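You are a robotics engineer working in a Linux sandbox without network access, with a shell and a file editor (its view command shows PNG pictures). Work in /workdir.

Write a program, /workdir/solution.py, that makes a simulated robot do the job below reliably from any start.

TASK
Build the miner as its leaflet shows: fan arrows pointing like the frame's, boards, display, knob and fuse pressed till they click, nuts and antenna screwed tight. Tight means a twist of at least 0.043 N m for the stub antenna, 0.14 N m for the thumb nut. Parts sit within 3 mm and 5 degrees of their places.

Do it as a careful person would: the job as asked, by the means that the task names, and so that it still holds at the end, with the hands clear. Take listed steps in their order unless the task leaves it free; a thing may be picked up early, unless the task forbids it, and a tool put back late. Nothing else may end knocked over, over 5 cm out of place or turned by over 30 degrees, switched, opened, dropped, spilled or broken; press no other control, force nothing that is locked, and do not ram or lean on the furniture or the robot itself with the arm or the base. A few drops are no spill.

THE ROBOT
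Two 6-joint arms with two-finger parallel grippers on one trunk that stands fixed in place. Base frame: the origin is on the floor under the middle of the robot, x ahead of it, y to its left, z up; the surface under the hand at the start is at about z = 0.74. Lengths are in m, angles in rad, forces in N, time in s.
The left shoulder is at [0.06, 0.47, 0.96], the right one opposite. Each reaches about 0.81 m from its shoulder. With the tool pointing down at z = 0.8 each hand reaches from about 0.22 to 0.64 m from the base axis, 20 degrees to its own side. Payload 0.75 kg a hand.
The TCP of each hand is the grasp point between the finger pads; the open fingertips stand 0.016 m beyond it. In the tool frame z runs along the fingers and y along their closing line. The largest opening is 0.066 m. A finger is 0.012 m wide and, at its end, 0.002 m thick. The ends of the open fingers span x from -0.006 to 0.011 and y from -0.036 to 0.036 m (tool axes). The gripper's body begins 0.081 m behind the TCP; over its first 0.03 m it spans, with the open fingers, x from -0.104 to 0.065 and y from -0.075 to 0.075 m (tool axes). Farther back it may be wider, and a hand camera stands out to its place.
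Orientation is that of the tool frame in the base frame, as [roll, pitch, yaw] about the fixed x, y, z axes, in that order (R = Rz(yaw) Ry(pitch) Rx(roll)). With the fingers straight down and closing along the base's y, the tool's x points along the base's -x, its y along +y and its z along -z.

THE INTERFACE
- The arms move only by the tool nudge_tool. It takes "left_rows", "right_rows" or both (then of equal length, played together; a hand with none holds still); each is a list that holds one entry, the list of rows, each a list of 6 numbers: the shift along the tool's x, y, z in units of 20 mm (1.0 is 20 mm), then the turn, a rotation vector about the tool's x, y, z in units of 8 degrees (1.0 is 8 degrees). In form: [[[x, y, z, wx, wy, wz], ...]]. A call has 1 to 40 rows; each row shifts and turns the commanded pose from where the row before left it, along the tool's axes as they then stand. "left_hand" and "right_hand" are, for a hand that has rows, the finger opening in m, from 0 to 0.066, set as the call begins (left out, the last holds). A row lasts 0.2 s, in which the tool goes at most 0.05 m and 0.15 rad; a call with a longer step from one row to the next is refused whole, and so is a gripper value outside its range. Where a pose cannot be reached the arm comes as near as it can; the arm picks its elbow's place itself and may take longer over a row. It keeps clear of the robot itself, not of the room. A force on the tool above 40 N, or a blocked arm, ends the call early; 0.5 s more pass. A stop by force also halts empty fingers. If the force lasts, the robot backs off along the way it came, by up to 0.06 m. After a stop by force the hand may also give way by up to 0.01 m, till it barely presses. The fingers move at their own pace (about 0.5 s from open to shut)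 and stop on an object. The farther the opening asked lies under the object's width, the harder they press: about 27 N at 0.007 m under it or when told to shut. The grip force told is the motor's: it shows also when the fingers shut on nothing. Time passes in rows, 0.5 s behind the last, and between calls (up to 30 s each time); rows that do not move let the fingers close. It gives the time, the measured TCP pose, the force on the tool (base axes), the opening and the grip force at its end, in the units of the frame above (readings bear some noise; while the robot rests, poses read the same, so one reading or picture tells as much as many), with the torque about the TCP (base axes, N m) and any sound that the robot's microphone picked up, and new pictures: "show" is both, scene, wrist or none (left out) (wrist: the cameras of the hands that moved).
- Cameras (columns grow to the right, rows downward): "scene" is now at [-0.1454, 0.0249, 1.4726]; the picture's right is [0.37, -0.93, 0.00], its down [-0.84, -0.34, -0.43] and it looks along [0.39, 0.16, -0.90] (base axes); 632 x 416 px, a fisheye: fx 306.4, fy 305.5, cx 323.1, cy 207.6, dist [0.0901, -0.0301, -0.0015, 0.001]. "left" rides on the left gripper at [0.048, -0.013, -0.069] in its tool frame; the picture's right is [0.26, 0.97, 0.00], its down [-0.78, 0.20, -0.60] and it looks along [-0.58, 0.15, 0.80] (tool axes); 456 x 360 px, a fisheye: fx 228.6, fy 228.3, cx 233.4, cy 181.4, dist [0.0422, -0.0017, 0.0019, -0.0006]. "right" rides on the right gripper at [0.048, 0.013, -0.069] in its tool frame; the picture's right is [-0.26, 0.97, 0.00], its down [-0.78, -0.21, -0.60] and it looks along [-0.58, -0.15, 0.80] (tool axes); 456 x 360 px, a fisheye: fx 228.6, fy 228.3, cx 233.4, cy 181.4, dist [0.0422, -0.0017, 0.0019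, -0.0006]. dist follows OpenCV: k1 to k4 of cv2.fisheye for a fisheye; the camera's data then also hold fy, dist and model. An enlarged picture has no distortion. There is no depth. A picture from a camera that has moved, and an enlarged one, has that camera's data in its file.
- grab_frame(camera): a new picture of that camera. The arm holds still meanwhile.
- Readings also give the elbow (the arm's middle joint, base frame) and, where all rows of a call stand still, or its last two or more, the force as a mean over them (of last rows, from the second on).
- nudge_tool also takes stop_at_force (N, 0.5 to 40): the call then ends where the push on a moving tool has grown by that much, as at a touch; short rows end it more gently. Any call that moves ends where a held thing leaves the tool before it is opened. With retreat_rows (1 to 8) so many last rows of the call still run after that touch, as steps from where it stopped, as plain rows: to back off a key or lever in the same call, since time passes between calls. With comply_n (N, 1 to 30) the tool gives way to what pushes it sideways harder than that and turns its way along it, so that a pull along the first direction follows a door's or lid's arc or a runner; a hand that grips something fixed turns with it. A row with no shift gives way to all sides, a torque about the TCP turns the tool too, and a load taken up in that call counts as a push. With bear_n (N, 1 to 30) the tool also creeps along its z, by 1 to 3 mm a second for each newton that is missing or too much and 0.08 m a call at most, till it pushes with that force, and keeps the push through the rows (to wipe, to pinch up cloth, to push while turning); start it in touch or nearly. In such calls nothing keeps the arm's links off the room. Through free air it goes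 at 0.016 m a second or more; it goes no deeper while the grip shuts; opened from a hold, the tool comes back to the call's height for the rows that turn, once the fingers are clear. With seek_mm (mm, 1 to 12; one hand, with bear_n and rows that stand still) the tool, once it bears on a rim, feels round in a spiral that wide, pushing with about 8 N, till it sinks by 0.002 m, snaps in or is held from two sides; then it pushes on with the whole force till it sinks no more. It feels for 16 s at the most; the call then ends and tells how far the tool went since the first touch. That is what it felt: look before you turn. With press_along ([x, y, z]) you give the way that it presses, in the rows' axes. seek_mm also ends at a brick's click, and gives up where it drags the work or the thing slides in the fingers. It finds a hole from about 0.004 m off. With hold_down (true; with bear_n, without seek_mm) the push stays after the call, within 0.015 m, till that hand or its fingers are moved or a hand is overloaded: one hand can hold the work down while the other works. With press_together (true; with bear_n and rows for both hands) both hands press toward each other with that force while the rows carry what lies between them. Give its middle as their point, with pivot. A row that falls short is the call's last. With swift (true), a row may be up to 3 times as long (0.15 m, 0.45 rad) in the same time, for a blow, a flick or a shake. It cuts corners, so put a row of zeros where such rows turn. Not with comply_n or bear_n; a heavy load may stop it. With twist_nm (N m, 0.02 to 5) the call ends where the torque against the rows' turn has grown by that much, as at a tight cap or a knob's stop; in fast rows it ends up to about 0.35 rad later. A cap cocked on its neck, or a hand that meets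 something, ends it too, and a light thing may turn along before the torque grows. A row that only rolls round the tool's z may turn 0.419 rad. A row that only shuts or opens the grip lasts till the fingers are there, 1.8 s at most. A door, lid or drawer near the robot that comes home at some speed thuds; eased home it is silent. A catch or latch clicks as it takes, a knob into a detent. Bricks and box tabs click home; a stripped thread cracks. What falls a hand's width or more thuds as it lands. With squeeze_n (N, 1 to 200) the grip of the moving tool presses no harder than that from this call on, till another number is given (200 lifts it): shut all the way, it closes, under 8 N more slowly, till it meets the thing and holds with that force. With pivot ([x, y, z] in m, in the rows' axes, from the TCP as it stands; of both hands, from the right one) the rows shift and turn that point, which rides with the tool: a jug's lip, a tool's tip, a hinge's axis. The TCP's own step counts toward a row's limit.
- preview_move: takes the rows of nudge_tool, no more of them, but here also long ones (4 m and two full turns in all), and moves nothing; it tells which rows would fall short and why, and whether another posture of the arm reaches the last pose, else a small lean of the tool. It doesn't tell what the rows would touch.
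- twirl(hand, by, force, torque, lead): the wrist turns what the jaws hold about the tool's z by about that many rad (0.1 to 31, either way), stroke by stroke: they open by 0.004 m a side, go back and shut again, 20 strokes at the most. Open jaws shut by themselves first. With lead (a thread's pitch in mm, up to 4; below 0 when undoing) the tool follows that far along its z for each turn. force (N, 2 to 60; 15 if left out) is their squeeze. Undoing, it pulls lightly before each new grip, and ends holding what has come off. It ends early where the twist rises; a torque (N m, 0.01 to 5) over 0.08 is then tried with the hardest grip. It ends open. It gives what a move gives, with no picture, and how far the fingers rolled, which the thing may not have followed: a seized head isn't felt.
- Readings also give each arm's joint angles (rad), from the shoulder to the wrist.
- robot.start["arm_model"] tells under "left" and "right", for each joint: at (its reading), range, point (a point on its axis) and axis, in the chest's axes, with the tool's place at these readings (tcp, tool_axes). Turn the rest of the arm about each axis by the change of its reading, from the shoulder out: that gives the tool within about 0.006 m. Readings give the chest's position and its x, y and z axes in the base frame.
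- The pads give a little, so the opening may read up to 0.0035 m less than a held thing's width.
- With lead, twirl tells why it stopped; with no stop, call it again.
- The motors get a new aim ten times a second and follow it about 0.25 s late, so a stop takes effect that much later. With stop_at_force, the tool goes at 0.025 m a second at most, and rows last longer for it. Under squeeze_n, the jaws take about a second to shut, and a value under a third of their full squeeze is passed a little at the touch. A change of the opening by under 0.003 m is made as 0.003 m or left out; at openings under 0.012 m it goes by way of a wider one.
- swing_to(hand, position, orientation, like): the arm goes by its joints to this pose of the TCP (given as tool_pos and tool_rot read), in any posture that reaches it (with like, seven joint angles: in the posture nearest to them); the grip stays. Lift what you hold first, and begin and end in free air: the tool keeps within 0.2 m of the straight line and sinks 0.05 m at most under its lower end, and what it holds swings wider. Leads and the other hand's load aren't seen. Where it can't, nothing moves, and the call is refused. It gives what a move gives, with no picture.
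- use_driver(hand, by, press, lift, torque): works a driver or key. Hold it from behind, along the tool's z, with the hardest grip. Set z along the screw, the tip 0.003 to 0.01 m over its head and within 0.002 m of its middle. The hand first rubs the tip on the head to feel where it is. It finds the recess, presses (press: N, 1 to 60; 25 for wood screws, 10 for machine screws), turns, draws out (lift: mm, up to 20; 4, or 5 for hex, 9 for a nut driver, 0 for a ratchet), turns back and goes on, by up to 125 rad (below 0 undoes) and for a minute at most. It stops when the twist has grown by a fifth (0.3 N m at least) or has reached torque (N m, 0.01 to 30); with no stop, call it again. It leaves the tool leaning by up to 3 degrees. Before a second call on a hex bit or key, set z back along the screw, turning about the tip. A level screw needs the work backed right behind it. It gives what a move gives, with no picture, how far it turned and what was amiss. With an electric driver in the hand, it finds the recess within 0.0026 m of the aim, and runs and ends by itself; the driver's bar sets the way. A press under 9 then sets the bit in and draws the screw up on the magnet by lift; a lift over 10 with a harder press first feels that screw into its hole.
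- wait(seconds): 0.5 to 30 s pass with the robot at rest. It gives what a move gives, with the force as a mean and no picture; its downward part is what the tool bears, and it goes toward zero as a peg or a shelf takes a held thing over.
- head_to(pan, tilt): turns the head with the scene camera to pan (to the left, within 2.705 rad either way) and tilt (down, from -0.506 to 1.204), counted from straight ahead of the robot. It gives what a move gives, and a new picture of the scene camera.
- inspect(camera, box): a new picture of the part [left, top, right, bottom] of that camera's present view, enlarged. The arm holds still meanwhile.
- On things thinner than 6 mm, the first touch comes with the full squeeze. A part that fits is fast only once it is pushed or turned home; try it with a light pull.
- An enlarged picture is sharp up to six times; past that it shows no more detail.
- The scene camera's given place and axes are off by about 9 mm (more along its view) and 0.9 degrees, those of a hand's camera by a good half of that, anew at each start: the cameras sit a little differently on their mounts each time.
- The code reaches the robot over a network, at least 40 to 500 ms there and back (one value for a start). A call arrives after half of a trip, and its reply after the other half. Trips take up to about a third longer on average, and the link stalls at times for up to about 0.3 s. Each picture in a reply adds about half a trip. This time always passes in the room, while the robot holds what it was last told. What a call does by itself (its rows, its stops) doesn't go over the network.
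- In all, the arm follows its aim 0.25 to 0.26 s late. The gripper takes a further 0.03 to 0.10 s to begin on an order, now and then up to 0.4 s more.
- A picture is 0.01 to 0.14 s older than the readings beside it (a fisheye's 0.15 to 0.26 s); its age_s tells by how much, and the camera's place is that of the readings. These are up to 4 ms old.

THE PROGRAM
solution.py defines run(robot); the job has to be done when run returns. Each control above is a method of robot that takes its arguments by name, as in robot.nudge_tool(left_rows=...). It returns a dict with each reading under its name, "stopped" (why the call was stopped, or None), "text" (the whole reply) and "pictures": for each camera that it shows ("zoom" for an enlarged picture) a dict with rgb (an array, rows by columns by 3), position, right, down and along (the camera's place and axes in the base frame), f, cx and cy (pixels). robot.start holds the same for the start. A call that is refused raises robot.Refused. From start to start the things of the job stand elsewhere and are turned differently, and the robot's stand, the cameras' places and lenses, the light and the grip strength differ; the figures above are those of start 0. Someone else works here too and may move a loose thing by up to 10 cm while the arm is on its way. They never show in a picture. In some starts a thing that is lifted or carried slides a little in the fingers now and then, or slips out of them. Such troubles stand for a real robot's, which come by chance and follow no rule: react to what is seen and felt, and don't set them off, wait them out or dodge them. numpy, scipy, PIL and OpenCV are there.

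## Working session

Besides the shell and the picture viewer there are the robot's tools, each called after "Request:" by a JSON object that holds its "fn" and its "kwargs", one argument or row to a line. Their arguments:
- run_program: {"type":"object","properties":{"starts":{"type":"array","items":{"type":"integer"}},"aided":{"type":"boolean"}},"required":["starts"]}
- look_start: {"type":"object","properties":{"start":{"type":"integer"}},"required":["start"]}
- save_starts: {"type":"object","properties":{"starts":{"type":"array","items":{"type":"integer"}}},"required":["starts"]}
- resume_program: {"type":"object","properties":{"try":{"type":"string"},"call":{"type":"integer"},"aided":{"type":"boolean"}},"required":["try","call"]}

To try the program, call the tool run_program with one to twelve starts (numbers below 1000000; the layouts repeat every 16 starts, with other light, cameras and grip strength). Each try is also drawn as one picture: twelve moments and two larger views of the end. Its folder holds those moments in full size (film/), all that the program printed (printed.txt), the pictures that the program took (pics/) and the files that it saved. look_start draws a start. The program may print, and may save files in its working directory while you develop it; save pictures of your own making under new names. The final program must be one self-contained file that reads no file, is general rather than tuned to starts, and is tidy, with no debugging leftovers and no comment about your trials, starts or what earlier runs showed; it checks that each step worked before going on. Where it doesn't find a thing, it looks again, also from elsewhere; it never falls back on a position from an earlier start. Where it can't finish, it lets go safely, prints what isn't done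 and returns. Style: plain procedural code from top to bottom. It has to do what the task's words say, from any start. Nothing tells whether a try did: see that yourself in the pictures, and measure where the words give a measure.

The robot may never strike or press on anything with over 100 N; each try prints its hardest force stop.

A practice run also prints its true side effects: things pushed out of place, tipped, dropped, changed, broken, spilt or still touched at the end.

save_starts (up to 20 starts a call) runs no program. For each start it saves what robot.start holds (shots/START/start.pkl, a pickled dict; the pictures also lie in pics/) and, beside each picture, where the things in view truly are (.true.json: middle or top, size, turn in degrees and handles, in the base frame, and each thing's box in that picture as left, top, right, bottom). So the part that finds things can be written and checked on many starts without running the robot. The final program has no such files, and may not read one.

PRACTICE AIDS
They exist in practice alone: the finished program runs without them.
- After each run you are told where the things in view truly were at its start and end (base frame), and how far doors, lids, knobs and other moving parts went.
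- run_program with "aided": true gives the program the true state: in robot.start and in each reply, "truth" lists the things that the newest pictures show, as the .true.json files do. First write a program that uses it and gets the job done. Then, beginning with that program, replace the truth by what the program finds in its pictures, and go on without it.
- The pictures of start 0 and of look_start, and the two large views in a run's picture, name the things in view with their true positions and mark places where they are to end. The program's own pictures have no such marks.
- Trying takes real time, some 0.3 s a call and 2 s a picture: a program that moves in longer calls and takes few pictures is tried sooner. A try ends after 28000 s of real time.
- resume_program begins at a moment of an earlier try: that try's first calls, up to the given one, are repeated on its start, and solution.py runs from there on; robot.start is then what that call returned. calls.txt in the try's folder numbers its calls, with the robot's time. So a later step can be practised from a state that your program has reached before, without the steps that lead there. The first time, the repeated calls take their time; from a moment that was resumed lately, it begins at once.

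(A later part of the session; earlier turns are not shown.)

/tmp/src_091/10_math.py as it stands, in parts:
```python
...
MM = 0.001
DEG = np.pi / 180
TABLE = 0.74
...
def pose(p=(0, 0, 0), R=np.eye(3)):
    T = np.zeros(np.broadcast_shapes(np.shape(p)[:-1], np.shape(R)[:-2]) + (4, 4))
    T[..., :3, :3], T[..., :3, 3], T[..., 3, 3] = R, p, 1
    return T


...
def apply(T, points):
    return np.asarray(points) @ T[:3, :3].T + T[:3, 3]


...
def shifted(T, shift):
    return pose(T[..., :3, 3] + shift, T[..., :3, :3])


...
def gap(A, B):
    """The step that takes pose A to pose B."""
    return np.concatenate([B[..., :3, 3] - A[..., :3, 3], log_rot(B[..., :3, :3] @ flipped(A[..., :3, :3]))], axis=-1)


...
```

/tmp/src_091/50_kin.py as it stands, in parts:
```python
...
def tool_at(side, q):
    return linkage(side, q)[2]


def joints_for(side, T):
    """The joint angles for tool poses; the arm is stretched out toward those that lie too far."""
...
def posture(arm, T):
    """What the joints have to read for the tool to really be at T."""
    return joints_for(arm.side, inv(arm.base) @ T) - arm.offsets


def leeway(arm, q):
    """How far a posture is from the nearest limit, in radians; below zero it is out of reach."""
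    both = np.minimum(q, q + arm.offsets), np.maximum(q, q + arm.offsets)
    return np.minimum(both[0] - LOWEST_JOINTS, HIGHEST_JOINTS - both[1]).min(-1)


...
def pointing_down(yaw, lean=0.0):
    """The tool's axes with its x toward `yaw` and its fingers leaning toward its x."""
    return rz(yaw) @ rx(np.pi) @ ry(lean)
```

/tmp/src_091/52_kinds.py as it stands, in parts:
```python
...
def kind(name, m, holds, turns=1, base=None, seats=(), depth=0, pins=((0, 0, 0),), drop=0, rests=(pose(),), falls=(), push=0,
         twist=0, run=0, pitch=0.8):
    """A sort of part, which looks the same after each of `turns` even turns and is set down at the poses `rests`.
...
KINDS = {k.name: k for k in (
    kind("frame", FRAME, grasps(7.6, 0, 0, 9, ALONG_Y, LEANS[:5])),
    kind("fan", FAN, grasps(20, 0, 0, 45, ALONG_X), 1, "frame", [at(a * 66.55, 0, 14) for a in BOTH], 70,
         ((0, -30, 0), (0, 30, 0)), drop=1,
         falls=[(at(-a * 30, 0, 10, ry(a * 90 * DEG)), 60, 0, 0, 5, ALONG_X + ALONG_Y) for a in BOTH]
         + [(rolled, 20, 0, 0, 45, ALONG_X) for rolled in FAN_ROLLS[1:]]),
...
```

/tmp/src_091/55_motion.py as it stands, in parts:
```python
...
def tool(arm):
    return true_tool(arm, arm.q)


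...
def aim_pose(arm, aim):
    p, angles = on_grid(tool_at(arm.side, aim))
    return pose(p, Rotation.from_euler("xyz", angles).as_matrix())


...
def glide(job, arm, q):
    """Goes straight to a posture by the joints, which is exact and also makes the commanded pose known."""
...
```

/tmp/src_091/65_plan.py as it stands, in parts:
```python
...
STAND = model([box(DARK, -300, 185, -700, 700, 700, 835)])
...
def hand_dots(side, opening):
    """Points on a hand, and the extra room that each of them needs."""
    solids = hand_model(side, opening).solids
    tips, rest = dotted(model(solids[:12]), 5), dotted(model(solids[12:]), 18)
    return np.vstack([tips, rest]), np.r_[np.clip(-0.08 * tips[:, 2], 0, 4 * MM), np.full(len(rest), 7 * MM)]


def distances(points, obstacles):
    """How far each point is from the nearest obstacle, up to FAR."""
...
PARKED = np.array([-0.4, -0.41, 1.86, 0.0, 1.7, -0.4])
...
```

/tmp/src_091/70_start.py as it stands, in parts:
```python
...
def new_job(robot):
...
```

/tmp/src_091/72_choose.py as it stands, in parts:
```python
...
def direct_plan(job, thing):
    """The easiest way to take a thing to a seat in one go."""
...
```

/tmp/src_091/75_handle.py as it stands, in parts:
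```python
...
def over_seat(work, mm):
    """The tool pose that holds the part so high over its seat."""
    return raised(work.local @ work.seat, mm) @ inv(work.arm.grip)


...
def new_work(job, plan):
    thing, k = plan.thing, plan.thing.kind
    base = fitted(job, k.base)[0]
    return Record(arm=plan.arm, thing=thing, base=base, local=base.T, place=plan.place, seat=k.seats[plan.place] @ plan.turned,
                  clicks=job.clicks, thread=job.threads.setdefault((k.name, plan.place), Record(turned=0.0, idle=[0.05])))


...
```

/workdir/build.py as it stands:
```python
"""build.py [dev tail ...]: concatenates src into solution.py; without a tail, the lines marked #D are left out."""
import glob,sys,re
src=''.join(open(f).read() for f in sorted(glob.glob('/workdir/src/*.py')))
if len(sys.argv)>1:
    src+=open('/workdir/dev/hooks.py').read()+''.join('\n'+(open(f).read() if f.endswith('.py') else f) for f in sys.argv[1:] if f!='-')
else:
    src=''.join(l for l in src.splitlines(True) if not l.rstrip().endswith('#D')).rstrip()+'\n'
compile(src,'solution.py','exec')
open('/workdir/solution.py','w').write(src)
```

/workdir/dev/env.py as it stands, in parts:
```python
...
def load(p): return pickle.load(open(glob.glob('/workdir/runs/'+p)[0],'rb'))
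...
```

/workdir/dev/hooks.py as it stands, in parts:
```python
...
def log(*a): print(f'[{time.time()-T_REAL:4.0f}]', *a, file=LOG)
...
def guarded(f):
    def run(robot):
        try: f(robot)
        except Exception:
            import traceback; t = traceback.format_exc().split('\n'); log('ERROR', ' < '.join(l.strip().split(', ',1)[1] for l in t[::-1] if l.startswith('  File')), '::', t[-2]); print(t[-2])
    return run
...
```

```bash
cd /workdir && cat dev/env.py; grep -n "PLAN\|FITTED" runs/091_start129/log.txt | tail -8; sed -n '695,742p' runs/091_start129/calls.txt | cut -c1-260
```

```text
import sys,glob,pickle,time,numpy as np,cv2
exec(''.join(l for f in sorted(glob.glob('/workdir/src/*.py')) for l in open(f) if not l.rstrip().endswith('#D')))
np.set_printoptions(precision=2, suppress=True, linewidth=200)
def mmdeg(s): return np.r_[s[:3] / MM, s[3:] / DEG].round(2)
def load(p): return pickle.load(open(glob.glob('/workdir/runs/'+p)[0],'rb'))
def old_panorama(L, F=1500.):
    d=glob.glob(f'/workdir/runs/00[67]_start{L}')[0]; ps=[pickle.load(open(d+f'/t{i}.pkl','rb'))['pictures']['zoom'] for i in range(8)]
    lo=np.min([(-p['cx']*F/p['f'],-p['cy']*F/p['f']) for p in ps],0); hi=np.max([((631-p['cx'])*F/p['f'],(631-p['cy'])*F/p['f']) for p in ps],0)
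    size=(hi-lo).astype(int); out=np.zeros((size[1],size[0],3),np.uint8)
    for p in ps:
        s=F/p['f']; M=np.array([[s,0,-p['cx']*s-lo[0]],[0,s,-p['cy']*s-lo[1]]])
        cv2.warpAffine(p['rgb'],M,tuple(map(int,size)),out,cv2.INTER_LINEAR,cv2.BORDER_TRANSPARENT)
    return make_shot(dict(rgb=out,f=F,cx=-lo[0],cy=-lo[1]),camera_pose(ps[0])),ps
539:[ 902] PLAN fit_part thumb nut right {'grasp': np.int64(0)} cost 1.6 [ 0.46 -0.47] []
578:[ 969] PLAN fit_part thumb nut right {'grasp': np.int64(0)} cost 3.7 [ 0.45 -0.47] []
585:[ 988] PLAN fit_part thumb nut right {'grasp': np.int64(0)} cost 3.7 [ 0.45 -0.47] []
592:[1008] PLAN fit_part thumb nut right {'grasp': np.int64(0)} cost 3.7 [ 0.45 -0.47] []
599:[1027] PLAN fit_part thumb nut right {'grasp': np.int64(0)} cost 3.7 [ 0.45 -0.47] []
606:[1046] PLAN fit_part thumb nut right {'grasp': np.int64(0)} cost 3.7 [ 0.45 -0.47] []
613:[1065] PLAN fit_part thumb nut right {'grasp': np.int64(0)} cost 3.7 [ 0.45 -0.47] []
617:[1072] PLAN set_down thumb nut right {'grasp': np.int64(0)} cost 0.1 [ 0.45 -0.47] [array([ 0.48, -0.45,  0.74])]
695 1536.2 s nudge_tool
696 1543.5 s nudge_tool
697 1543.9 s inspect
698 1544.6 s inspect
699 1545.2 s inspect
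700 1547.3 s swing_to
701 1548.5 s swing_to
702 1549.6 s swing_to
703 1550.8 s swing_to
704 1551.9 s swing_to
705 1553.1 s swing_to
706 1554.2 s swing_to
707 1554.6 s inspect
708 1555.2 s inspect
709 1555.9 s inspect
710 1558.6 s nudge_tool
711 1560.0 s swing_to
712 1561.2 s swing_to
713 1562.3 s swing_to
714 1563.5 s swing_to
715 1564.7 s swing_to
716 1565.9 s swing_to
717 1567.1 s swing_to
718 1568.2 s swing_to
719 1569.4 s swing_to
720 1570.6 s swing_to
721 1571.8 s swing_to
722 1573.0 s swing_to
723 1574.2 s swing_to
724 1575.3 s swing_to
725 1576.5 s swing_to
726 1577.8 s swing_to
727 1578.9 s swing_to
728 1580.2 s swing_to
729 1586.5 s nudge_tool
730 1595.6 s nudge_tool
731 1597.5 s nudge_tool
732 1597.9 s inspect
733 1598.6 s inspect
734 1599.2 s inspect
735 1599.8 s inspect
736 1600.4 s inspect
737 1601.0 s inspect
738 1601.7 s inspect
739 1602.3 s inspect
740 1613.9 s nudge_tool
741 1616.8 s nudge_tool
742 1618.4 s nudge_tool
```

```bash
cd /workdir && sed -n '175,360p' src/72_choose.py
```

```text
    options, extra = [], later(spots, None) + awkward if picks else 0
    for arm, costs in picks:
        both = costs.min(0) + spot_costs(arm, thing, spots, None, np.isfinite(costs.min(0)))
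        options += [(least, n, arm, costs) for n, least in enumerate(both.min(1) + extra)]
    best = NO_PLAN
    for count, (least, n, arm, costs) in enumerate(sorted(options, key=lambda o: o[0])):
        if least >= best.cost - 0.3 or count > (3000 if best is NO_PLAN else 150):
            break
        cost = costs.min(0) + spot_costs(arm, thing, spots[n:n + 1], scene, np.isfinite(costs.min(0)))[0] + awkward[n]
        cost += later(spots[n:n + 1], scene) if cost.min() < best.cost else 0
        if cost.min() < best.cost:
            g = cost.argmin()
            best = Record(thing=thing, arm=arm, grasp=g, start=starts(thing)[costs[:, g].argmin()], cost=cost[g],
                          action=set_down, spot=spots[n])
    return best


def resting_spots(rest):
    return table_spots(np.arange(0.25, 0.58, 0.025), np.arange(-0.45, 0.46, 0.03), 12) @ rest


def staging_spots(job, k):
    """Where a part may wait for a new grasp: on the table, or, if it is small, on one of two bare places of the deck."""
    small = (k.model.high - k.model.low)[:2].max() < 21 * MM
    on_deck = [deck.T @ at(x, y, 2, rz(np.arange(24) * 15 * DEG)) @ k.rests[0]
               for deck in fitted(job, "deck") if small for x, y in ((-58, -6), (50, 8))]
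    return np.concatenate([resting_spots(k.rests[0]), *on_deck])


def some_turns(k):
    return k.turns[::max(len(k.turns) // 6, 1)]


def onward_costs(job, thing, seats):
    """Tells what it costs to take a thing from a spot onward, given the cost of each grasp there for each arm."""
    return lambda spots, scene: np.min([(spot_costs(arm, thing, spots @ turned, scene, np.isfinite(seat)) + 1.5 * seat).min(1)
                                        for arm, seat in zip(job.arms, seats) for turned in some_turns(thing.kind)], axis=0)


def aside_plan(job, thing, reserved=()):
    """The easiest way to put a thing where it is handy and in nobody's way, if need be lying as it fell."""
    plan = NO_PLAN
    for rest in thing.kind.rests + thing.kind.falls:
        if plan is NO_PLAN:
            plan = ferry_plan(job, thing, resting_spots(rest), onward_costs(job, thing, (0, 0)), reserved)
    return plan


def passing_room(mover, hold, width, still, its_hold, its_width):
    """The room that a hand has, on its way to or from a hold on a part, beside the other hand that holds the part."""
    body = [(hand_model(still.side, round(its_width)), its_hold)]
    ways = ((width, 0), (least_opening(width + 5), 0), (least_opening(width + 5), 12), (least_opening(width + 5), 28))
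    return min((distances(apply(hold @ at(z=-back), dots), body) - extra).min()
               for dots, extra, back in [(*hand_dots(mover.side, round(opening)), back) for opening, back in ways])


def meeting_costs(arm, T, back):
    """The cost of each tool pose in mid air, to which the hand has to come from its own side and from `back` behind it."""
    cost, facing = np.full(len(T), np.inf), (arm.side * T[:, 1, 2] < -0.1) & (T[:, 2, 2] < 0.2)
    cost[facing] = np.maximum(strain(arm, T[facing]), strain(arm, T[facing] @ at(z=-back)))
    return cost


def handover_plan(job, thing, giver):
    """The easiest way for a hand to pass a thing to the other one, so that this holds it as its seat needs."""
    k, taker, scene = thing.kind, other(job, giver), obstacles(job, [thing])
    picks, seats = pick_costs(job, giver, thing), seat_options(job, taker, thing).min((0, 1))
    places = np.array(np.meshgrid((0.36, 0.46), (-0.12, 0, 0.12), (0.92, 1.0, 1.08))).reshape(3, -1).T
    meetings = pose(np.repeat(places, 1500, axis=0), Rotation.random(1500 * len(places), random_state=0).as_matrix())
    risk = 10 * (meetings[:, 2, 3] - 0.92) + crowding(footprint_room(table_map(scene), KNOB, meetings)) / 2
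    meetings = meetings @ pose(-k.model.middle)
    gives = [(g, meeting_costs(giver, meetings @ k.grasps[g], 40) + picks[:, g].min() + risk)
             for g in np.flatnonzero(np.isfinite(picks.min(0)))]
    takes = [(h, turned, meeting_costs(taker, meetings @ turned @ k.grasps[h], clearance(thing) + 30) + 1.5 * seats[h])
             for h in np.flatnonzero(np.isfinite(seats)) for turned in some_turns(k) if gives]
    best = NO_PLAN
    for (g, give), (h, turned, take) in sorted(product(gives, takes), key=lambda pair: (pair[0][-1] + pair[1][-1]).min()):
        if (give + take).min() >= best.cost:
            break
        holds = (giver, k.grasps[g], k.widths[g]), (taker, turned @ k.grasps[h], k.widths[h])
        room = min(passing_room(*holds[0], *holds[1]), passing_room(*holds[1], *holds[0]))
        order = np.argsort(give + take)[:30 * (room > 1.5 * MM)]
        cost = (give + take)[order] + (max(12 * MM - room, 0) / (3 * MM)) ** 2
        if len(order) and cost[0] < best.cost:
            cost[np.any([hand_room(arm, meetings[order] @ hold, 66, scene) < 25 * MM for arm, hold, _ in holds], axis=0)] = np.inf
            if cost.min() < best.cost:
                best = Record(thing=thing, arm=giver, grasp=g, start=starts(thing)[picks[:, g].argmin()], cost=cost.min(),
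                              action=hand_over, meeting=meetings[order[cost.argmin()]], turned=turned, next_grasp=h)
                best.room = room  #D
    return best


def shove_plan(job, thing):
    """The easiest way to push a thing over the table, with shut fingers, to where there is more room round it."""
    scene, dots, best = obstacles(job, [thing]), apply(thing.T, thing.kind.dots), NO_PLAN
    table, later = table_map(scene), onward_costs(job, thing, (0, 0))
    yaw, lean = (a.ravel() for a in np.meshgrid(np.arange(0, 360, 15) * DEG, np.array(LEANS) * DEG))
    for way in rz(np.arange(0, 360, 15) * DEG)[:, :, 0]:
        steps = np.arange(0, 71, 10)[:, None] * MM * way
        room = footprint_room(table, thing.model, shifted(thing.T, steps))
        if room.min() < min(room[0] - 2 * MM, 10 * MM):
            continue
        behind = dots.mean(0) + (((dots - dots.mean(0)) @ way).min() - 10 * MM) * way
        T = raised(pose((*behind[:2], TABLE), pointing_down(yaw, lean)), 1 + 5 * np.abs(np.sin(lean))) @ inv(FINGERTIPS)
        outcome = min(later(shifted(thing.T, steps[-2:-1]), scene)[0], 12) + 3 * crowding(room[-2])
        for arm in job.arms:
            cost = outcome + np.max([strain(arm, at_once) for at_once in (raised(T, 40), T, shifted(T, steps[-1]))], axis=0)
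            for i in np.argsort(cost)[:np.sum(cost < best.cost)]:
                down = hand_room(arm, raised(T[i], np.array([2, 12, 25, 40])), 0, obstacles(job)).min()
                if down > 2 * MM and hand_room(arm, raised(shifted(T[i], steps), 2), 0, scene).min() > 2 * MM:
                    best = Record(thing=thing, arm=arm, cost=cost[i], action=shove, behind=T[i], shift=steps[-1])
                    break
    return best


def cheapest(plans):
    return min(plans, key=lambda plan: plan.cost, default=NO_PLAN)


def best_plan(job, things):
    """The easiest next move toward fitting one of these things: straight to a seat, to a handier spot, or to the other hand."""
    plan = cheapest(direct_plan(job, thing) for thing in things)
    for thing in [t for t in things if t.kind.rests and plan.cost > FERRY_COST]:
        seats = [seat_options(job, arm, thing).min((0, 1)) + FERRY_COST / 1.5 for arm in job.arms]
        plan = cheapest([plan, ferry_plan(job, thing, staging_spots(job, thing.kind), onward_costs(job, thing, seats))])
    if np.isinf(plan.cost):
        plan = cheapest(handover_plan(job, thing, arm) for thing in things if thing.kind.falls for arm in job.arms)
    return plan


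def seats_on_frame(k):
    return k.seats if k.base == "frame" else seats_on_frame(KINDS[k.base])[0] @ k.seats


def work_costs(job, places):
    """How hard the whole job would be with the frame at each of these places."""
    total = np.zeros(len(places))
    for k in list(KINDS.values())[1:]:
        seats = (places[:, None] @ seats_on_frame(k)).reshape(-1, 4, 4)
        plain = Record(**{**vars(k), "turns": k.turns[:2]})
        costs = 1.5 * np.stack([seat_costs(arm, plain, seats).min(1).reshape(len(places), len(k.seats), -1) for arm in job.arms], 2)
        picks = [np.array([pick_costs(job, arm, t, []).min(0) for arm in job.arms]) for t in job.things if t.kind is k]
        picks += [np.array([[FERRY_COST], [0.0]])] * (len(k.seats) - len(picks))
        each = [(costs + (np.minimum(p, p.min() + FERRY_COST + 1) if k.rests else p)).min((2, 3)) for p in picks]
        total += np.min([sum(np.minimum(e[:, n], 100) for e, n in zip(each, order))
                         for order in permutations(range(len(k.seats)))], axis=0)
    return total


MINER = model([box(BLACK, -85, 85, -48, 48, 0, 100), box(BLACK, -38, 34, -36, 34, 100, 115), box(BLACK, -71, -57, 17, 31, 100, 146)])


def can_take(job, thing, scene, ways=1):
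    return sum(np.isfinite(pick_costs(job, arm, thing, scene)).sum() for arm in job.arms) >= ways


def work_place(job, frame):
    """Where the frame is best built on, and the loose parts that have to be moved first. Its own place is the first in line."""
    parts = [t for t in job.things if t is not frame and t.kind and t.kind.rests]
    fixed = obstacles(job, parts + [frame])
    places = table_spots(np.arange(0.26, 0.47, 0.02), np.arange(-0.08, 0.17, 0.02), 24)
    places = np.r_[frame.T[None], places[footprint_room(table_map(fixed), FRAME, places) > 20 * MM]]
    room = footprint_room(table_map(fixed), FRAME, places)
    near = np.array([footprint_room(table_map([(t.model, t.T)]), FRAME, places) < 30 * MM for t in parts]).reshape(-1, len(places))
    near[:, 0] = False
    picks = [pick_costs(job, arm, frame).min(0) for arm in job.arms]
    least = work_costs(job, places) + (np.maximum(45 * MM - room, 0) / (15 * MM)) ** 2 + 4 * near.sum(0)
    least[1:] += 3 + np.min([(p + spot_costs(arm, frame, places[1:])).min(1) for arm, p in zip(job.arms, picks)], axis=0)
    best, handy = NO_PLAN, [can_take(job, t, fixed) for t in parts]
    for n in np.argsort(least)[:60]:
        if least[n] >= best.cost:
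            break
        if n and np.isinf([p + spot_costs(arm, frame, places[n:n + 1], fixed) for arm, p in zip(job.arms, picks)]).all():
            continue
        first = [t for t, flags, free in zip(parts, near, handy)
                 if flags[n] or (free and not can_take(job, t, fixed + [(MINER, places[n])], 2))]
        stuck = [t for t in first if not can_take(job, t, fixed + [(FRAME, frame.T)])]
        cost = least[n] + 4 * (len(first) - near[:, n].sum()) + 50 * len(stuck)
        if cost < best.cost:
            best = Record(cost=cost, T=places[n], new=n > 0, first=first)
    log('work place', best.T[:2, 3], heading(best.T) / DEG, best.cost, 'stay', least[0], [t.name for t in best.first])  #D
    return best
```

```bash
cd /workdir && cat > /tmp/a.py <<'E'
exec(open('/workdir/dev/env.py').read())
def J(p):
    job=Record(**load(p))
    for t in job.things:
        if t.kind: t.kind=KINDS[t.name]; t.model=t.kind.model
    return job
job=J('091_start129/cp_0696*'); a=job.arms[1]; w=job.work
print('q',a.q, a.offsets/DEG, 'lee', leeway(a,a.q))
for h in (0,6,9,20,36,46):
    q=posture(a,over_seat(w,h)); print(h,q,leeway(a,q))
job=J('091_start129/cp_0728*'); a=job.arms[1]; print(a.q,a.goal,a.aim,a.bias, tool(a)[:3,3])
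job=J('091_start129/cp_0741*'); a=job.arms[1]; print(a.q,a.goal,a.aim,a.bias, tool(a)[:3,3])
p=direct_plan(job,a.held); w=new_work(job,p)
for h in (0,6,9,20,36,46):
    q=posture(a,over_seat(w,h)); print(h,q,leeway(a,q))
E
python3 /tmp/a.py; grep -n "work place" runs/091*/log.txt; sed -n '520,545p' runs/091_start129/log.txt | cut -c1-180
```

```text
q [ 1.03  0.98  0.62  0.05  1.47 -2.5 ] [ 0.54  0.77 -1.11 -2.82  4.71  1.96] lee 0.17682854611619542
0 [ 1.03  0.99  0.67  0.05  1.41 -2.49] 0.18542960115430307
6 [ 1.03  0.99  0.65  0.05  1.43 -2.49] 0.1888129417033344
9 [ 1.03  0.99  0.65  0.05  1.43 -2.49] 0.19024620127110592
20 [ 1.03  0.98  0.62  0.05  1.47 -2.49] 0.17766716200615468
36 [ 1.03  0.98  0.56  0.05  1.52 -2.49] 0.12353488643804494
46 [ 1.03  0.99  0.52  0.05  1.56 -2.49] 0.0804585470409162
[ 1.02  1.1   0.4   0.07  1.6  -2.49] [ 1.03  1.09  0.42  0.07  1.6  -2.49] [ 1.03  1.08  0.41  0.08  1.6  -2.48] [-0.    0.    0.01  0.01 -0.    0.  ] [0.36 0.03 0.86]
[ 1.02  1.12  0.3   0.06  1.69 -2.8 ] [ 1.02  1.16  0.22  0.06  1.74 -2.8 ] [ 1.02  1.15  0.21  0.07  1.74 -2.8 ] [-0.    0.    0.01  0.01 -0.    0.  ] [0.36 0.03 0.88]
0 [ 1.02  1.22  0.22  0.06  1.68 -2.8 ] -0.2204131907669003
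6 [ 1.02  1.21  0.22  0.06  1.69 -2.8 ] -0.2204131907669003
9 [ 1.02  1.2   0.22  0.06  1.7  -2.8 ] -0.2204131907669003
20 [ 1.02  1.18  0.22  0.06  1.72 -2.8 ] -0.2204131907669003
36 [ 1.02  1.16  0.22  0.06  1.74 -2.8 ] -0.2204131907669003
46 [ 1.02  1.14  0.22  0.06  1.76 -2.8 ] -0.2204131907669003
runs/091_start128/log.txt:96:[ 199] work place [0.28 0.04] 90.0 31.451638472039107 stay 56.40241648696543 ['knob']
runs/091_start129/log.txt:91:[ 179] work place [ 0.36 -0.04] 59.99999999999999 28.26997278760995 stay 247.37217780452957 []
runs/091_start131/log.txt:98:[ 197] work place [0.32 0.04] 14.999999999999998 28.86750746098376 stay 54.15864202928467 []
runs/091_start133/log.txt:91:[ 185] work place [0.28 0.  ] 75.0 56.31163298531047 stay 771.8788434437839 []
runs/091_start140/log.txt:94:[ 172] work place [ 0.3  -0.02] 0.0 29.94390521522741 stay 354.6197145414562 ['deck']
runs/091_start142/log.txt:96:[ 177] work place [ 0.3  -0.02] 0.0 20.813355282962814 stay 239.09393187759605 ['bus bar']
[ 867]     turned 36.7 0.06 18.599999999999998 [2.6 2.1 3.8]
[ 872]     locate 0 [ 2.36 -1.22 -0.04 -0.    0.   -0.01] r:0.53/460/w1.0
[ 872]     nut off home [ 0.57 -1.41 -0.04]
[ 874]     arrive 0 -0.6 0.1
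[ 877]     turned 37.2 0.07 18.599999999999998 [-1.7 -4.3  1.2]
[ 878]     turned 37.6 0.03 18.599999999999998 [-1.7 -2.8  1.8]
[ 880]     turned 38.1 0.11 18.599999999999998 [-0.3 -3.1  2.2]
[ 882]     turned 38.5 0.12 18.599999999999998 [-1.5 -2.2  3.2]
[ 883]     turned 39.0 0.19 18.599999999999998 [0.3 0.2 5.1]
[ 888]     locate 0 [ 1.7  -0.62 -0.22 -0.01  0.01  0.  ] r:0.53/457/w1.0
[ 888]     nut off home [ 0.46 -1.44 -0.22]
[ 890]     arrive 0 -0.1 0.7
[ 893]     turned 39.4 0.3 18.599999999999998 [-1.8 -2.7  1.4]
[ 895]     turned 39.9 0.19 18.599999999999998 [-0.7 -3.2  1.6]
[ 896]     turned 40.3 0.1 18.7 [-0.9 -0.6  0.9]
[ 902]     locate 0 [-0.07 -1.22 -0.14  0.43  0.36  0.3 ] s:0.72/106/w1.0 r:0.75/321/w0.9
[ 902]     locate 1 [-1.38 -1.22  0.76 -0.08 -0.06  0.32] s:0.68/600/w1.0 r:0.86/427/w1.0
[ 902]   FITTED thumb nut [ 0.8  -0.4  -0.64  0.69  0.2  -0.02] 0.75
[ 902] checkpoint 0676_thumbnut call 676
[ 902] PLAN fit_part thumb nut right {'grasp': np.int64(0)} cost 1.6 [ 0.46 -0.47] []
[ 906]     locate 0 [-0.86 -0.56 -0.95  0.02  0.04 -1.33] r:0.57/557/w1.0
[ 906]     locate 0 [-0.09 -0.02 -0.27  0.04  0.06 -0.77] r:0.58/545/w1.0
[ 907]     arrive 0 -0.3 1.9
[ 907]     arrive 1 -0.2 0.2
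[ 908]     descend 0 -0.0 1.8
[ 908]     descend 1 -0.9 2.5
```

```bash
cd /workdir && grep -n -B22 -A12 "call 1010 swing_to" runs/091_start133/log.txt | cut -c1-220; grep -n -B14 -A10 "TROUBLE something is in the way of the left" runs/091_start133/log.txt | cut -c1-220
```

```text
713-[1197]     arrive 0 0.5 0.5
714-[1200]     turned 39.4 0.12 18.9 [-1.2  2.7  2.4]
715-[1201]     turned 39.9 0.18 18.9 [-0.7  1.8  0.6]
716-[1203]     turned 40.3 0.17 18.9 [-0.4  2.8  1.5]
717-[1207]     locate 0 [-2.37  0.98 -0.55  0.12  0.13 -0.22] s:0.69/95/w1.0 l:0.69/317/w1.0
718-[1207]     locate 1 [ 0.57  1.39 -0.38 -0.11 -0.01  1.43] s:0.64/600/w1.0 l:0.47/315/w0.9
719-[1207]     locate 0 [ 0.02  0.04 -0.02  0.04 -0.03 -0.11] s:0.71/96/w1.0 l:0.69/318/w1.0
720-[1207]     locate 1 [ 0.04  0.03  0.04 -0.06  0.02  0.04] s:0.64/600/w1.0 l:0.50/284/w0.9
721-[1207]   FITTED thumb nut [-0.12 -0.7   0.77 -0.24  0.26 -1.8 ] 0.71
722-[1207] checkpoint 0997_thumbnut call 997
723-[1207] PLAN fit_part control board right {'grasp': np.int64(8)} cost 2.0 [ 0.26 -0.42] []
724-[1212]     locate 0 [ 0.37  0.32  0.97  0.58  0.36 -0.23] r:0.68/600/w1.0
725-[1212]     locate 0 [ 0.    0.    0.02  0.03 -0.   -0.  ] r:0.68/600/w1.0
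726-[1212]   REFUSED it found no way there; nothing moved
727-[1213]     arrive 0 -1.4 1.9
728-[1213]     arrive 1 0.6 1.3
729-[1213]   REFUSED it found no way there; nothing moved
730-[1214]   call 1006 nudge_tool None right hand out of reach, approached as far as the arm can: row 1 (row 1: the arm would meet the robot's body; short by 0.017 m and 0.0 rad)
731-[1214]     descend 0 15.0 6.5
732-[1214]   REFUSED it found no way there; nothing moved
733-[1214]   call 1008 nudge_tool None right hand out of reach, approached as far as the arm can: row 2 (row 2: the arm would meet the robot's body; short by 0.014 m and 0.0 rad)
734-[1214]     descend 1 2.3 3.0
735:[1215]   call 1010 swing_to stopped (right hand): the force on the tool passed its limit at 49 N (the readings are from after the stop) (hand on the robot's body); the commanded pose is now the measured one 
736-[1215] TROUBLE something is in the way of the right arm
737-[1215] checkpoint 1010_trouble call 1010
738-[1225]   group board rack [-3.    0.81  0.08  0.04  0.07  1.4 ] 0.7335562191562837
739-[1225]   group panel rack [-3.   -0.57  0.35  0.08  0.25  1.12] 0.6604537143345312
740-[1225]   group frame [-2.44  0.52  0.81  0.19  0.14 -0.73] 0.6863549376751205
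741-[1225]   survey lacking [] scenery 4 strange 1 blind 39
742-[1226] PLAN fit_part control board right {'grasp': np.int64(10)} cost 2.3 [ 0.25 -0.43] []
743-[1229]     locate 0 [ 2.3  -1.22 -1.92 -0.15 -0.11  0.11] r:0.68/600/w1.0
744-[1230]     locate 0 [ 0.03 -0.02 -0.02 -0.02 -0.02 -0.01] r:0.68/600/w1.0
745-[1231]     arrive 0 -0.6 1.4
746-[1231]     arrive 1 -0.9 0.6
747-[1231]     descend 0 -0.6 2.5
920-[1561]     arrive 1 0.0 0.3
921-[1564]   poke [ 0. -0.  0.] (np.float64(0.28797131629905803), np.float64(3.8416771088875463)) [ 0.6 -0.1 10.9]
922-[1568]     locate 0 [-0.04  0.06  0.25  0.17 -0.2   0.18] r:0.84/134/w0.6 s:0.98/21/w1.0 l:0.81/190/w1.0
923-[1568]     locate 1 [-0.1   0.31  0.98 -0.09 -0.08 -0.06] r:0.64/491/w1.0 s:0.65/600/w1.0 l:0.58/425/w1.0
924-[1568]   grip change [ 0.05  0.06  0.25 -0.14 -0.23  0.18] on seat [ 0.01  0.34  3.84  0.21 -0.44 -0.01]
925-[1568]   poked 0.3359910179382277 -2.6087358625804176
926-[1570]   lower 3.9 -> 3.5 [-0.01 -0.29  3.55  0.19 -0.3  -0.12] [-2.8  4.   9.2]
927-[1572]   press 10 [-0.05  0.19 -0.51 -0.06 -0.02 -0.31] [ 1.3 -1.2 13.5] False
928-[1573]   call 1292 nudge_tool None left hand out of reach, approached as far as the arm can: row 2 (row 2: the arm would meet the robot's body; short by 0.007 m and 0.017 rad)
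929-[1573]   press 16 [ 0.01  0.2  -0.53 -0.05 -0.01 -0.2 ] [ 0.1  0.9 13.2] False
930-[1574]   call 1293 nudge_tool None left hand out of reach, approached as far as the arm can: row 2 (row 2: the arm would meet the robot's body; short by 0.006 m and 0.017 rad)
931-[1574]   press 22 [-0.03  0.21 -0.55 -0.04 -0.   -0.09] [ 1.  -0.6 13.2] False
932-[1575]   call 1294 nudge_tool None left hand out of reach, approached as far as the arm can: row 2 (row 2: the arm would meet the robot's body; short by 0.006 m and 0.017 rad)
933-[1575]   press 28 [ 0.02  0.2  -0.52 -0.12  0.02 -0.16] [-0.1 -0.3 13.4] False
934:[1579] TROUBLE something is in the way of the left arm
935-[1579] checkpoint 1296_trouble call 1296
936-[1596]   group board rack [-2.97  0.8   0.07  0.02  0.06  1.37] 0.7316221899811969
937-[1596]   group panel rack [-2.98 -0.57  0.31  0.06  0.24  1.12] 0.6630719419833626
938-[1596]   group frame [-0.08  0.11  0.8   0.09  0.06 -0.07] 0.6899239803341751
939-[1597]   survey lacking [] scenery 4 strange 1 blind 38
940-[1597] PLAN fit_part fuse left {'grasp': np.int64(30)} cost 4.6 [ 0.42 -0.07] []
941-[1605]   watch [ 0.07 -0.88  0.46] 0.16999999999982993 2.4326108276419456
942-[1612] checkpoint 1313_hover call 1313
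943-[1615]     locate 0 [ 0.16 -0.16 -0.24 -0.1  -0.23  0.06] r:0.74/162/w0.6 s:0.98/18/w1.0 l:0.82/189/w1.0
944-[1615]     locate 1 [ 0.11 -0.26  0.87 -0.05 -0.05 -0.23] r:0.71/600/w1.0 s:0.65/600/w1.0 l:0.64/519/w1.0
```

```bash
cd /workdir && grep -n -B12 -A42 "call 1132 nudge_tool" runs/091_start142/log.txt | cut -c1-220
```

```text
834-[1341] checkpoint 1111_antenna call 1111
835-[1351]   group board rack [-1.43  1.33  0.08 -0.05  0.02 -0.2 ] 0.6671305512193847
836-[1352]   group panel rack [-3.    0.68  0.2  -0.04  0.18  0.92] 0.7007860459258268
837-[1352]   group frame [ 0.84  0.26 -0.09  0.11 -0.15 -0.2 ] 0.8053632173516354
838-[1352]   survey lacking [] scenery 3 strange 0 blind 21
839-[1356] PLAN set_down fuse right {'grasp': np.int64(23)} cost 15.3 [ 0.29 -0.46] [array([ 0.4 , -0.4 ,  0.74])]
840-[1359]     locate 0 [-0.99  0.49 -0.4  -0.18  0.13 -0.55] r:0.86/375/w1.0
841-[1359]     locate 0 [-0.01 -0.03 -0.11 -0.16  0.11 -0.02] r:0.86/375/w1.0
842-[1360]     arrive 0 -0.7 1.0
843-[1360]     descend 0 1.3 1.6
844-[1361]     descend 1 0.9 1.4
845-[1362]     descend 2 1.1 0.4
846:[1362]   call 1132 nudge_tool stopped in row 1 (right hand): the force on the tool passed its limit at 40 N (the readings are from after the stop); the commanded pose is now the measured one 
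847-[1362]   gripped fuse 21.3 of 19.1 0.1 [ 0.46 -0.25 -1.01 -0.11  0.33  0.02]
848-[1363] TROUBLE the fingers missed the fuse
849-[1363] checkpoint 1134_trouble call 1134
850-[1370]   group board rack [-1.45  1.33  0.1  -0.07  0.02 -0.21] 0.671874541819191
851-[1370]   group panel rack [-3.04  0.66  0.24 -0.08  0.17  0.87] 0.6995982175820683
852-[1371]   group frame [ 0.85  0.24 -0.1   0.1  -0.15 -0.2 ] 0.8068380443860178
853-[1371]   survey lacking [] scenery 3 strange 0 blind 21
854-[1374] PLAN set_down fuse right {'grasp': np.int64(11)} cost 15.3 [ 0.28 -0.46] [array([ 0.4 , -0.4 ,  0.74])]
855-[1378]     locate 0 [ 2.29  1.11 -0.6  -0.02 -0.14 -0.3 ] r:0.79/393/w1.0
856-[1378]     locate 0 [ 0.01  0.1  -0.26  0.01 -0.2  -0.13] r:0.79/394/w1.0
857-[1379]     arrive 0 -0.9 0.9
858-[1379]     descend 0 1.2 0.5
859-[1379]     descend 1 1.0 1.1
860-[1380]   call 1156 swing_to stopped (right hand): the force on the tool passed its limit at 40 N (the readings are from after the stop); the commanded pose is now the measured one 
861-[1380] TROUBLE something is in the way of the right arm
862-[1380] checkpoint 1156_trouble call 1156
863-[1389]   group board rack [-1.44  1.32  0.11 -0.08  0.   -0.24] 0.6698768778693557
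864-[1389]   group panel rack [-3.    0.67  0.21 -0.06  0.17  0.9 ] 0.6990404847214398
865-[1389]   group frame [ 0.9   0.2  -0.11  0.05 -0.17 -0.2 ] 0.8115859936101014
866-[1389]   survey lacking [] scenery 3 strange 0 blind 21
867-[1393] PLAN set_down fuse right {'grasp': np.int64(21)} cost 15.3 [ 0.29 -0.46] [array([ 0.4 , -0.4 ,  0.74])]
868-[1396]     locate 0 [-1.14 -1.04 -0.18 -0.14  0.14  0.08] r:0.91/362/w1.0
869-[1396]     locate 0 [-0.01 -0.03 -0.06 -0.11  0.12 -0.01] r:0.91/363/w1.0
870-[1397]     arrive 0 -0.6 1.2
871-[1397]     descend 0 0.5 0.9
872-[1398]   gripped fuse 17.9 of 19.1 32.9 [-0.52 -0.68 -0.52  0.14 -0.08 -0.01]
873-[1401]     locate 0 [-0.54 -0.03  0.16 -1.26 -0.1   0.04] r:0.81/273/w1.0 s:0.68/30/w1.0
874-[1404] checkpoint 1184_fuse call 1184
875-[1412]   group board rack [-1.46  1.27  0.16 -0.12  0.03 -0.22] 0.673238713895055
876-[1412]   group panel rack [-3.01  0.69  0.21 -0.06  0.16  0.89] 0.6986140297589017
877-[1412]   group frame [ 0.82  0.22 -0.06  0.09 -0.14 -0.19] 0.8049724088599375
878-[1412]   survey lacking [] scenery 3 strange 0 blind 21
879-[1417] PLAN fit_part fuse right {'grasp': np.int64(30)} cost 8.5 [ 0.4 -0.4] []
880-[1420]     locate 0 [-0.28  0.28 -0.55  0.11 -0.01 -0.03] r:0.65/532/w1.0
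881-[1420]     locate 0 [-0.02 -0.09 -0.1   0.09 -0.   -0.02] r:0.64/532/w1.0
882-[1421]     arrive 0 -1.6 0.8
883-[1422]     arrive 1 0.4 0.6
884-[1422]     descend 0 0.9 1.0
885-[1422]   gripped fuse 17.9 of 19.1 33.0 [-1.19 -0.47  0.   -0.21 -0.26  0.26]
886-[1428]   watch [0.07 0.88 0.46] 0.16999999999982993 2.433390023504062
887-[1435] checkpoint 1207_hover call 1207
888-[1437]     locate 0 [-0.24 -0.51 -1.59  0.37 -0.28  0.16] l:0.72/275/w0.8 s:0.84/83/w1.0 r:0.88/202/w0.9
```

```bash
cd /workdir && grep -n "def hand_model" -A26 src/30_models.py; cat src/52_kinds.py; cat > /tmp/a.py <<'E'
exec(open('/workdir/dev/env.py').read())
def J(p):
    job=Record(**load(p))
    for t in job.things:
        if t.kind: t.kind=KINDS[t.name]; t.model=t.kind.model
    return job
for p,i in (('091_start133/cp_1010*',1),('091_start142/cp_1156*',1),('091_start128/cp_1199*',1),('091_start133/cp_1296*',0)):
    job=J(p); a=job.arms[i]; T=tool(a); dots,extra=hand_dots(a.side,round(a.opening))
    P=apply(T,dots); d=distances(P,[(STAND,pose())]); k=d.argmin()
    print(p,'q',a.q,'tool',T[:3,3],'x',T[:3,0],'z',T[:3,2],'open',a.opening,'stand',d.min()/MM,P[k],dots[k]/MM,'table',(P[:,2].min()-TABLE)/MM, 'read tool', tool_at(a.side,a.q)[:3,3], a.offsets/DEG)
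E
python3 /tmp/a.py; ls runs/091_start133/film
```

```text
29:def hand_model(side, opening):
30-    return model(finger_solids(opening) + [
31-        box(FINGER, -22, 22, -75, 75, -112, -81), box(FINGER, -32, 32, -32, 32, -225, -112),
32-        box(FINGER, -108, -22, -28, 28, -165, -100), box(FINGER, 50, 66, -side * 26, side * 2, -112, -72)])
33-
34-
35-def frame_model():
36-    solids = [box(SILVER, -85, 85, -45, 45, 3.2, 6.2), prism(GREEN, rounded(46, 34, 2), 6.2, 7.55)]
37-    for y in (-22, 0, 22):
38-        solids += socket(CREAM, -14, y, 7.55, 15, (22.1, 3.8), (19.45, 1.1), 0.75)
39-        solids.append(box(BLACK, 14, 30, y - 4, y + 4, 7.55, 15))
40-    for a in BOTH:
41-        solids.append(box(BLACK, a * 53.1, a * 85, -30.5, 30.5, 6.2, 14))
42-        solids += arrow(YELLOW, a * 69, 0, 14, 16.3, 1.65, 8.25, 4.2)
43-        for y in (-22, 0, 22):
44-            solids.append(box(BLACK, a * 52.1, a * 56, y - 4, y + 4, 6.2, 53.9, 1.1))
45-            solids += [box(BLACK, a * 47.6, a * 53.1, y + b * 1.15, y + b * 4.35, 6.2, 53.9, 1.1) for b in BOTH]
46-        for b in BOTH:
47-            for x0, x1, y0, y1 in ((82.25, 85, 27.1, 45), (78.1, 83.3, 33, 45), (77, 79.15, 27.1, 45), (60.4, 78.1, 30.5, 45),
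48-                                   (55, 61.5, 30.5, 37.6), (53.1, 56.1, 27.1, 37.6), (53.1, 61.5, 41.4, 45)):
49-                solids.append(box(BLACK, a * x0, a * x1, b * y0, b * y1, 6.2, 84, 0.85))
50-            solids += arrow(YELLOW, a * 69, 57.9, b * 45, 22.4, 2.3, 11.3, 5.8, "xzy")
51-        solids.append(lathe(SILVER, a * 70, a * 38, [(84, 2.5), (90.8, 2.5), (92.45, 1.55)]))
52-    return model(solids)
53-
54-
55-FRAME = frame_model()
# ---------------------------------------------------------------- how each part is held and where it belongs

LEANS = (0, -10, 10, -20, 20, -30, 30, -38, 38, -46, 46)


def grasps(width, x, y, z, closings, leans=LEANS, ahead=0.0, lying=pose(), fine=True):
    """Grasps with the fingertips over (x, y) and their lowest corner at the height z of a part at the pose `lying`.

    Those that are not `fine` serve only to move it on the table."""
    return [(inv(lying) @ at(x, y, z + 5 * abs(np.sin(lean * DEG)), pointing_down(yaw * DEG, lean * DEG))
             @ at(ahead) @ inv(FINGERTIPS), width, fine) for yaw in closings for lean in leans]


def kind(name, m, holds, turns=1, base=None, seats=(), depth=0, pins=((0, 0, 0),), drop=0, rests=(pose(),), falls=(), push=0,
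         twist=0, run=0, pitch=0.8):
    """A sort of part, which looks the same after each of `turns` even turns and is set down at the poses `rests`.

    It goes to the `seats` on its `base`, where its `pins` enter `depth` millimetres higher up. There it is let go
    `drop` millimetres short, or it needs a push or a twist. `falls` are the poses it may topple into, with their grasps."""
    holds = holds + [hold for lying, *grasp in falls for hold in grasps(*grasp, lying=lying, fine=False)]
    poses, widths, fine = map(np.array, zip(*holds))
    return Record(name=name, model=m, dots=dotted(m, 6), grasps=poses, widths=widths, fine=fine, base=base,
                  seats=np.array(seats), turns=at(R=rz(np.arange(turns) * 2 * np.pi / turns)), depth=depth,
                  pins=np.array(pins) * MM, drop=drop, rests=rests, falls=tuple(fall[0] for fall in falls), push=push,
                  twist=twist, run=run, pitch=pitch)


def on_side(y, z, angle=90):
    return at(0, y, z, rx(angle * DEG))


ALONG_X, ALONG_Y = (90, -90), (0, 180)
FUSE_FLAT, DISPLAY_AT_REST = on_side(12.5, 2.5), on_side(0, -2.1, 21.3)
FAN_ROLLS = [at(z=30, R=rx(a * DEG)) @ at(z=-30) for a in (0, 90, -90, 180)]
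KINDS = {k.name: k for k in (
    kind("frame", FRAME, grasps(7.6, 0, 0, 9, ALONG_Y, LEANS[:5])),
    kind("fan", FAN, grasps(20, 0, 0, 45, ALONG_X), 1, "frame", [at(a * 66.55, 0, 14) for a in BOTH], 70,
         ((0, -30, 0), (0, 30, 0)), drop=1,
         falls=[(at(-a * 30, 0, 10, ry(a * 90 * DEG)), 60, 0, 0, 5, ALONG_X + ALONG_Y) for a in BOTH]
         + [(rolled, 20, 0, 0, 45, ALONG_X) for rolled in FAN_ROLLS[1:]]),
    kind("fan guard", GUARD, grasps(2.5, 0, 0, 59, (0,), LEANS[:7]), 2, "frame",
         [at(a * 80.7, 0, 14, rz(90 * DEG)) for a in BOTH], 70, ((-32, 0, 0), (32, 0, 0)), drop=4, rests=(),
         falls=[(on_side(34.5, 1.25), 65, 0, 0, 0.3, ALONG_X)]),
    kind("hash board", BOARD, grasps(1.7, -11, 0, 51, ALONG_Y, LEANS[:5]), 1, "frame", [at(0, y, 10.5) for y in (0, 22, -22)], 36.4,
         ((-51, 0, 7), (51, 0, 7)), rests=(), push=34,
         falls=[(on_side(35.2, 10.9), 56.4, 17, 0, 5, ALONG_Y), (on_side(-35.2, 1.9, -88), 56.4, 17, 0, 0.5, ALONG_Y)]),
    kind("bus bar", BAR, grasps(12, 0, 0, 1.5, (0,)) + grasps(60, 0, 0, 1.5, (90,), fine=False), 2, "frame",
         [at(a * 30, 0, 74.8, rz(90 * DEG)) for a in BOTH], 7.7, ((-22, 0, 0), (22, 0, 0)),
         falls=[(on_side(4, 6), 8, a * 23, 0, 3, ALONG_Y) for a in BOTH]),
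    kind("side panel", PANEL, grasps(3.2, 0, 0, 63, (0,), LEANS[:9]), 2, "frame", [at(0, a * 39.5, 6.2) for a in BOTH], 77.8,
         ((-60, 0, 0), (60, 0, 0)), drop=2, rests=()),
    kind("deck", DECK, grasps(7.6, 0, 30, 14, ALONG_Y), 1, "frame", [at(0, 0, 84)], 8.4, ((-70, -38, 0), (70, 38, 0))),
    kind("thumb nut", NUT, grasps(19.8, 0, 0, 5.5, (0,), ahead=1.5), 18, "deck", [at(a * 70, a * 38, 2) for a in BOTH], 6.4,
         twist=0.14, run=36),
    kind("control board", CONTROL, grasps(6, -10, 6, 2.6, ALONG_Y, LEANS[:7]) + grasps(16.4, -10, 6, 2.6, ALONG_X, fine=False)
         + grasps(6, -10, 6, 2.6, ALONG_Y, LEANS[7:], fine=False), 1, "deck", [at(-6, -16, 8.4)], 4.1,
         ((-28, 16, 0), (28, -16, 0)), push=30),
    kind("display", DISPLAY, grasps(36, 0, 3, 4.5, ALONG_X) + grasps(20, 0, -2.8, 1.5, ALONG_Y, lying=DISPLAY_AT_REST, fine=False),
         1, "control board", [at(-10, 0, 3.2)], 5.6, ((-6, 6, 0), (6, 6, 0)), rests=(DISPLAY_AT_REST,), push=30,
         falls=[(on_side(0, 12, 180), 20, 0, 0, 1.5, ALONG_Y)]),
    kind("knob", KNOB, grasps(15.8, 0, 0, 3, (0,), ahead=1), 18, "control board", [at(20, 2, 8)], 9.1, push=30),
    kind("antenna", ANTENNA, grasps(12.6, 0, 0, 11, (0,), ahead=1.5), 18, "deck", [at(-64, 24, 5)], 5.3, twist=0.043, run=18,
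         falls=[(on_side(20, 6.4), 12.6, 0, 3, 2, ALONG_X)]),
    kind("fuse", FUSE, grasps(5, 0, 0, 10.5, (0,), LEANS[:5]) + grasps(19.1, 0, 0, 10.5, (90,), LEANS[:5])
         + grasps(19.1, 0, -0.5, 0.9, ALONG_X, lying=FUSE_FLAT) + grasps(18.7, 0, 3, 0.7, ALONG_Y, lying=FUSE_FLAT, fine=False),
         2, "deck", [at(59, -22, 5.5)], 6.5, ((-7, 0, 0), (7, 0, 0)), rests=(FUSE_FLAT,), push=30))}

091_start133/cp_1010* q [-0.29  0.28  2.61  0.89  0.61  2.57] tool [ 0.27 -0.44  0.76] x [ 0.88 -0.42 -0.22] z [-0.    0.46 -0.89] open 25.2 stand 22.966966192898784 [ 0.19 -0.48  0.86] [ -73.6   28.  -100. ] table 3.191933949971637 read tool [ 0.27 -0.44  0.77] [ 0.14  0.25 -0.01  0.25 -0.84 -3.01]
091_start142/cp_1156* q [-0.    0.23  2.57  0.35  0.43 -2.16] tool [ 0.28 -0.44  0.76] x [ 0.23 -0.96 -0.17] z [-0.04  0.17 -0.99] open 39.1 stand 23.039565097114533 [ 0.21 -0.45  0.84] [-22.  75. -81.] table 1.1488347964256906 read tool [ 0.27 -0.44  0.76] [-0.6   0.11 -0.53  2.97 -0.58 -2.57]
091_start128/cp_1199* q [ 1.46  0.98  0.84 -0.92  1.2  -1.45] tool [0.28 0.12 0.88] x [ 0.64 -0.04  0.77] z [ 0.77  0.11 -0.63] open 18.2 stand 20.959797700842053 [0.14 0.09 0.86] [-108.   28. -100.] table 115.95979770084207 read tool [0.28 0.13 0.88] [-0.32 -0.06  0.24 -0.44  0.93  2.97]
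091_start133/cp_1296* q [ 1.35  0.41  1.93 -1.4   0.66 -1.13] tool [0.3  0.04 0.87] x [ 0.64 -0.2   0.74] z [ 0.69 -0.27 -0.67] open 18.0 stand 17.917807434087386 [0.17 0.12 0.85] [-108.  -28. -100.] table 112.91780743408741 read tool [0.28 0.02 0.87] [-2.11  0.24 -0.08  6.67  0.71 -0.39]
00_0s.png
01_70s.png
02_135s.png
03_244s.png
04_392s.png
05_614s.png
06_852s.png
07_1177s.png
08_1451s.png
09_1786s.png
10_2086s.png
11_2461s.png
```

```bash
cd /workdir && grep -rn "preview" dev/*.py | head; cat dev/t_res.py | head -30; python3 -c "
from PIL import Image
im=Image.open('runs/091_start133/film/08_1451s.png'); print(im.size)"
```

```text
def resumed(robot, path):
    job = restore(robot, path)
    for t in job.things: t.tumbled = getattr(t, 'tumbled', False)
    for a in job.arms: lose_aim(a)
    return job

def go_on(job, names=None):
    try:
        get_clear(job); survey(job)
        for k in list(KINDS.values())[1:]:
            if names is None or k.name in names: persevere(job, fit_all, k)
    except Stuck as e: log('STUCK', e)
(640, 400)
```

View /workdir/runs/091_start133/film/09_1786s.png

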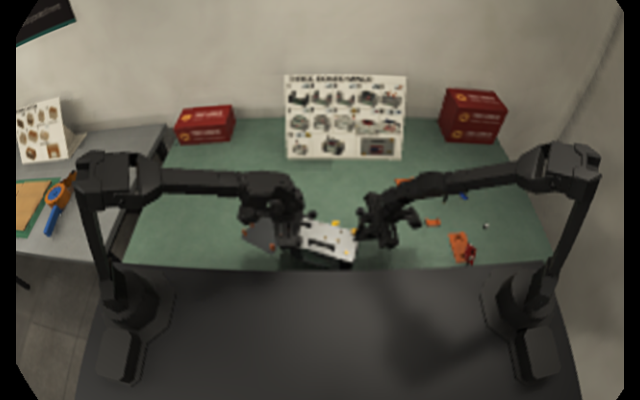

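```bash
cd /workdir && cat > dev/t_map.py <<'E'
def run(robot):
    job = new_job(robot); arm = job.arms[1]
    glide(job, arm, PARKED); glide(job, job.arms[0], PARKED)
    A = aim_pose(arm, arm.aim); out = []
    def row(A, B):
        s = gap(A, B); R = A[:3, :3]
        return np.r_[R.T @ s[:3] / 0.02, R.T @ s[3:] / (8 * DEG)]
    n = 0
    for y in (-0.47, -0.36, -0.2):
      for z in (0.76, 0.86):
        for yaw in range(0, 360, 45):
          for lean in (-40, 0, 40):
            T = pose((0.42, y, z), pointing_down(yaw * DEG, lean * DEG))
            q = joints_for(arm.side, T)
            if leeway(arm, q) < 0: continue
            path = [tool_at(arm.side, arm.aim + t * (q - arm.aim)) for t in (0.25, 0.5, 0.75, 1)] + [shifted(T, np.array([-0.007 * k, 0, 0])) for k in range(1, 37)]
            rows = [row(a, b).tolist() for a, b in zip([A] + path, path)]
            try: r = robot.preview_move(right_rows=[rows])
            except robot.Refused as e: log('refused', e); continue
            out.append((y, z, yaw, lean, np.array(path), r['text']))
            if n < 3: log(r['text'], list(r))
            n += 1
    pickle.dump(out, open('map.pkl', 'wb'))
run = guarded(run)
E
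python3 build.py dev/t_map.py
```

```text
(no output)
```

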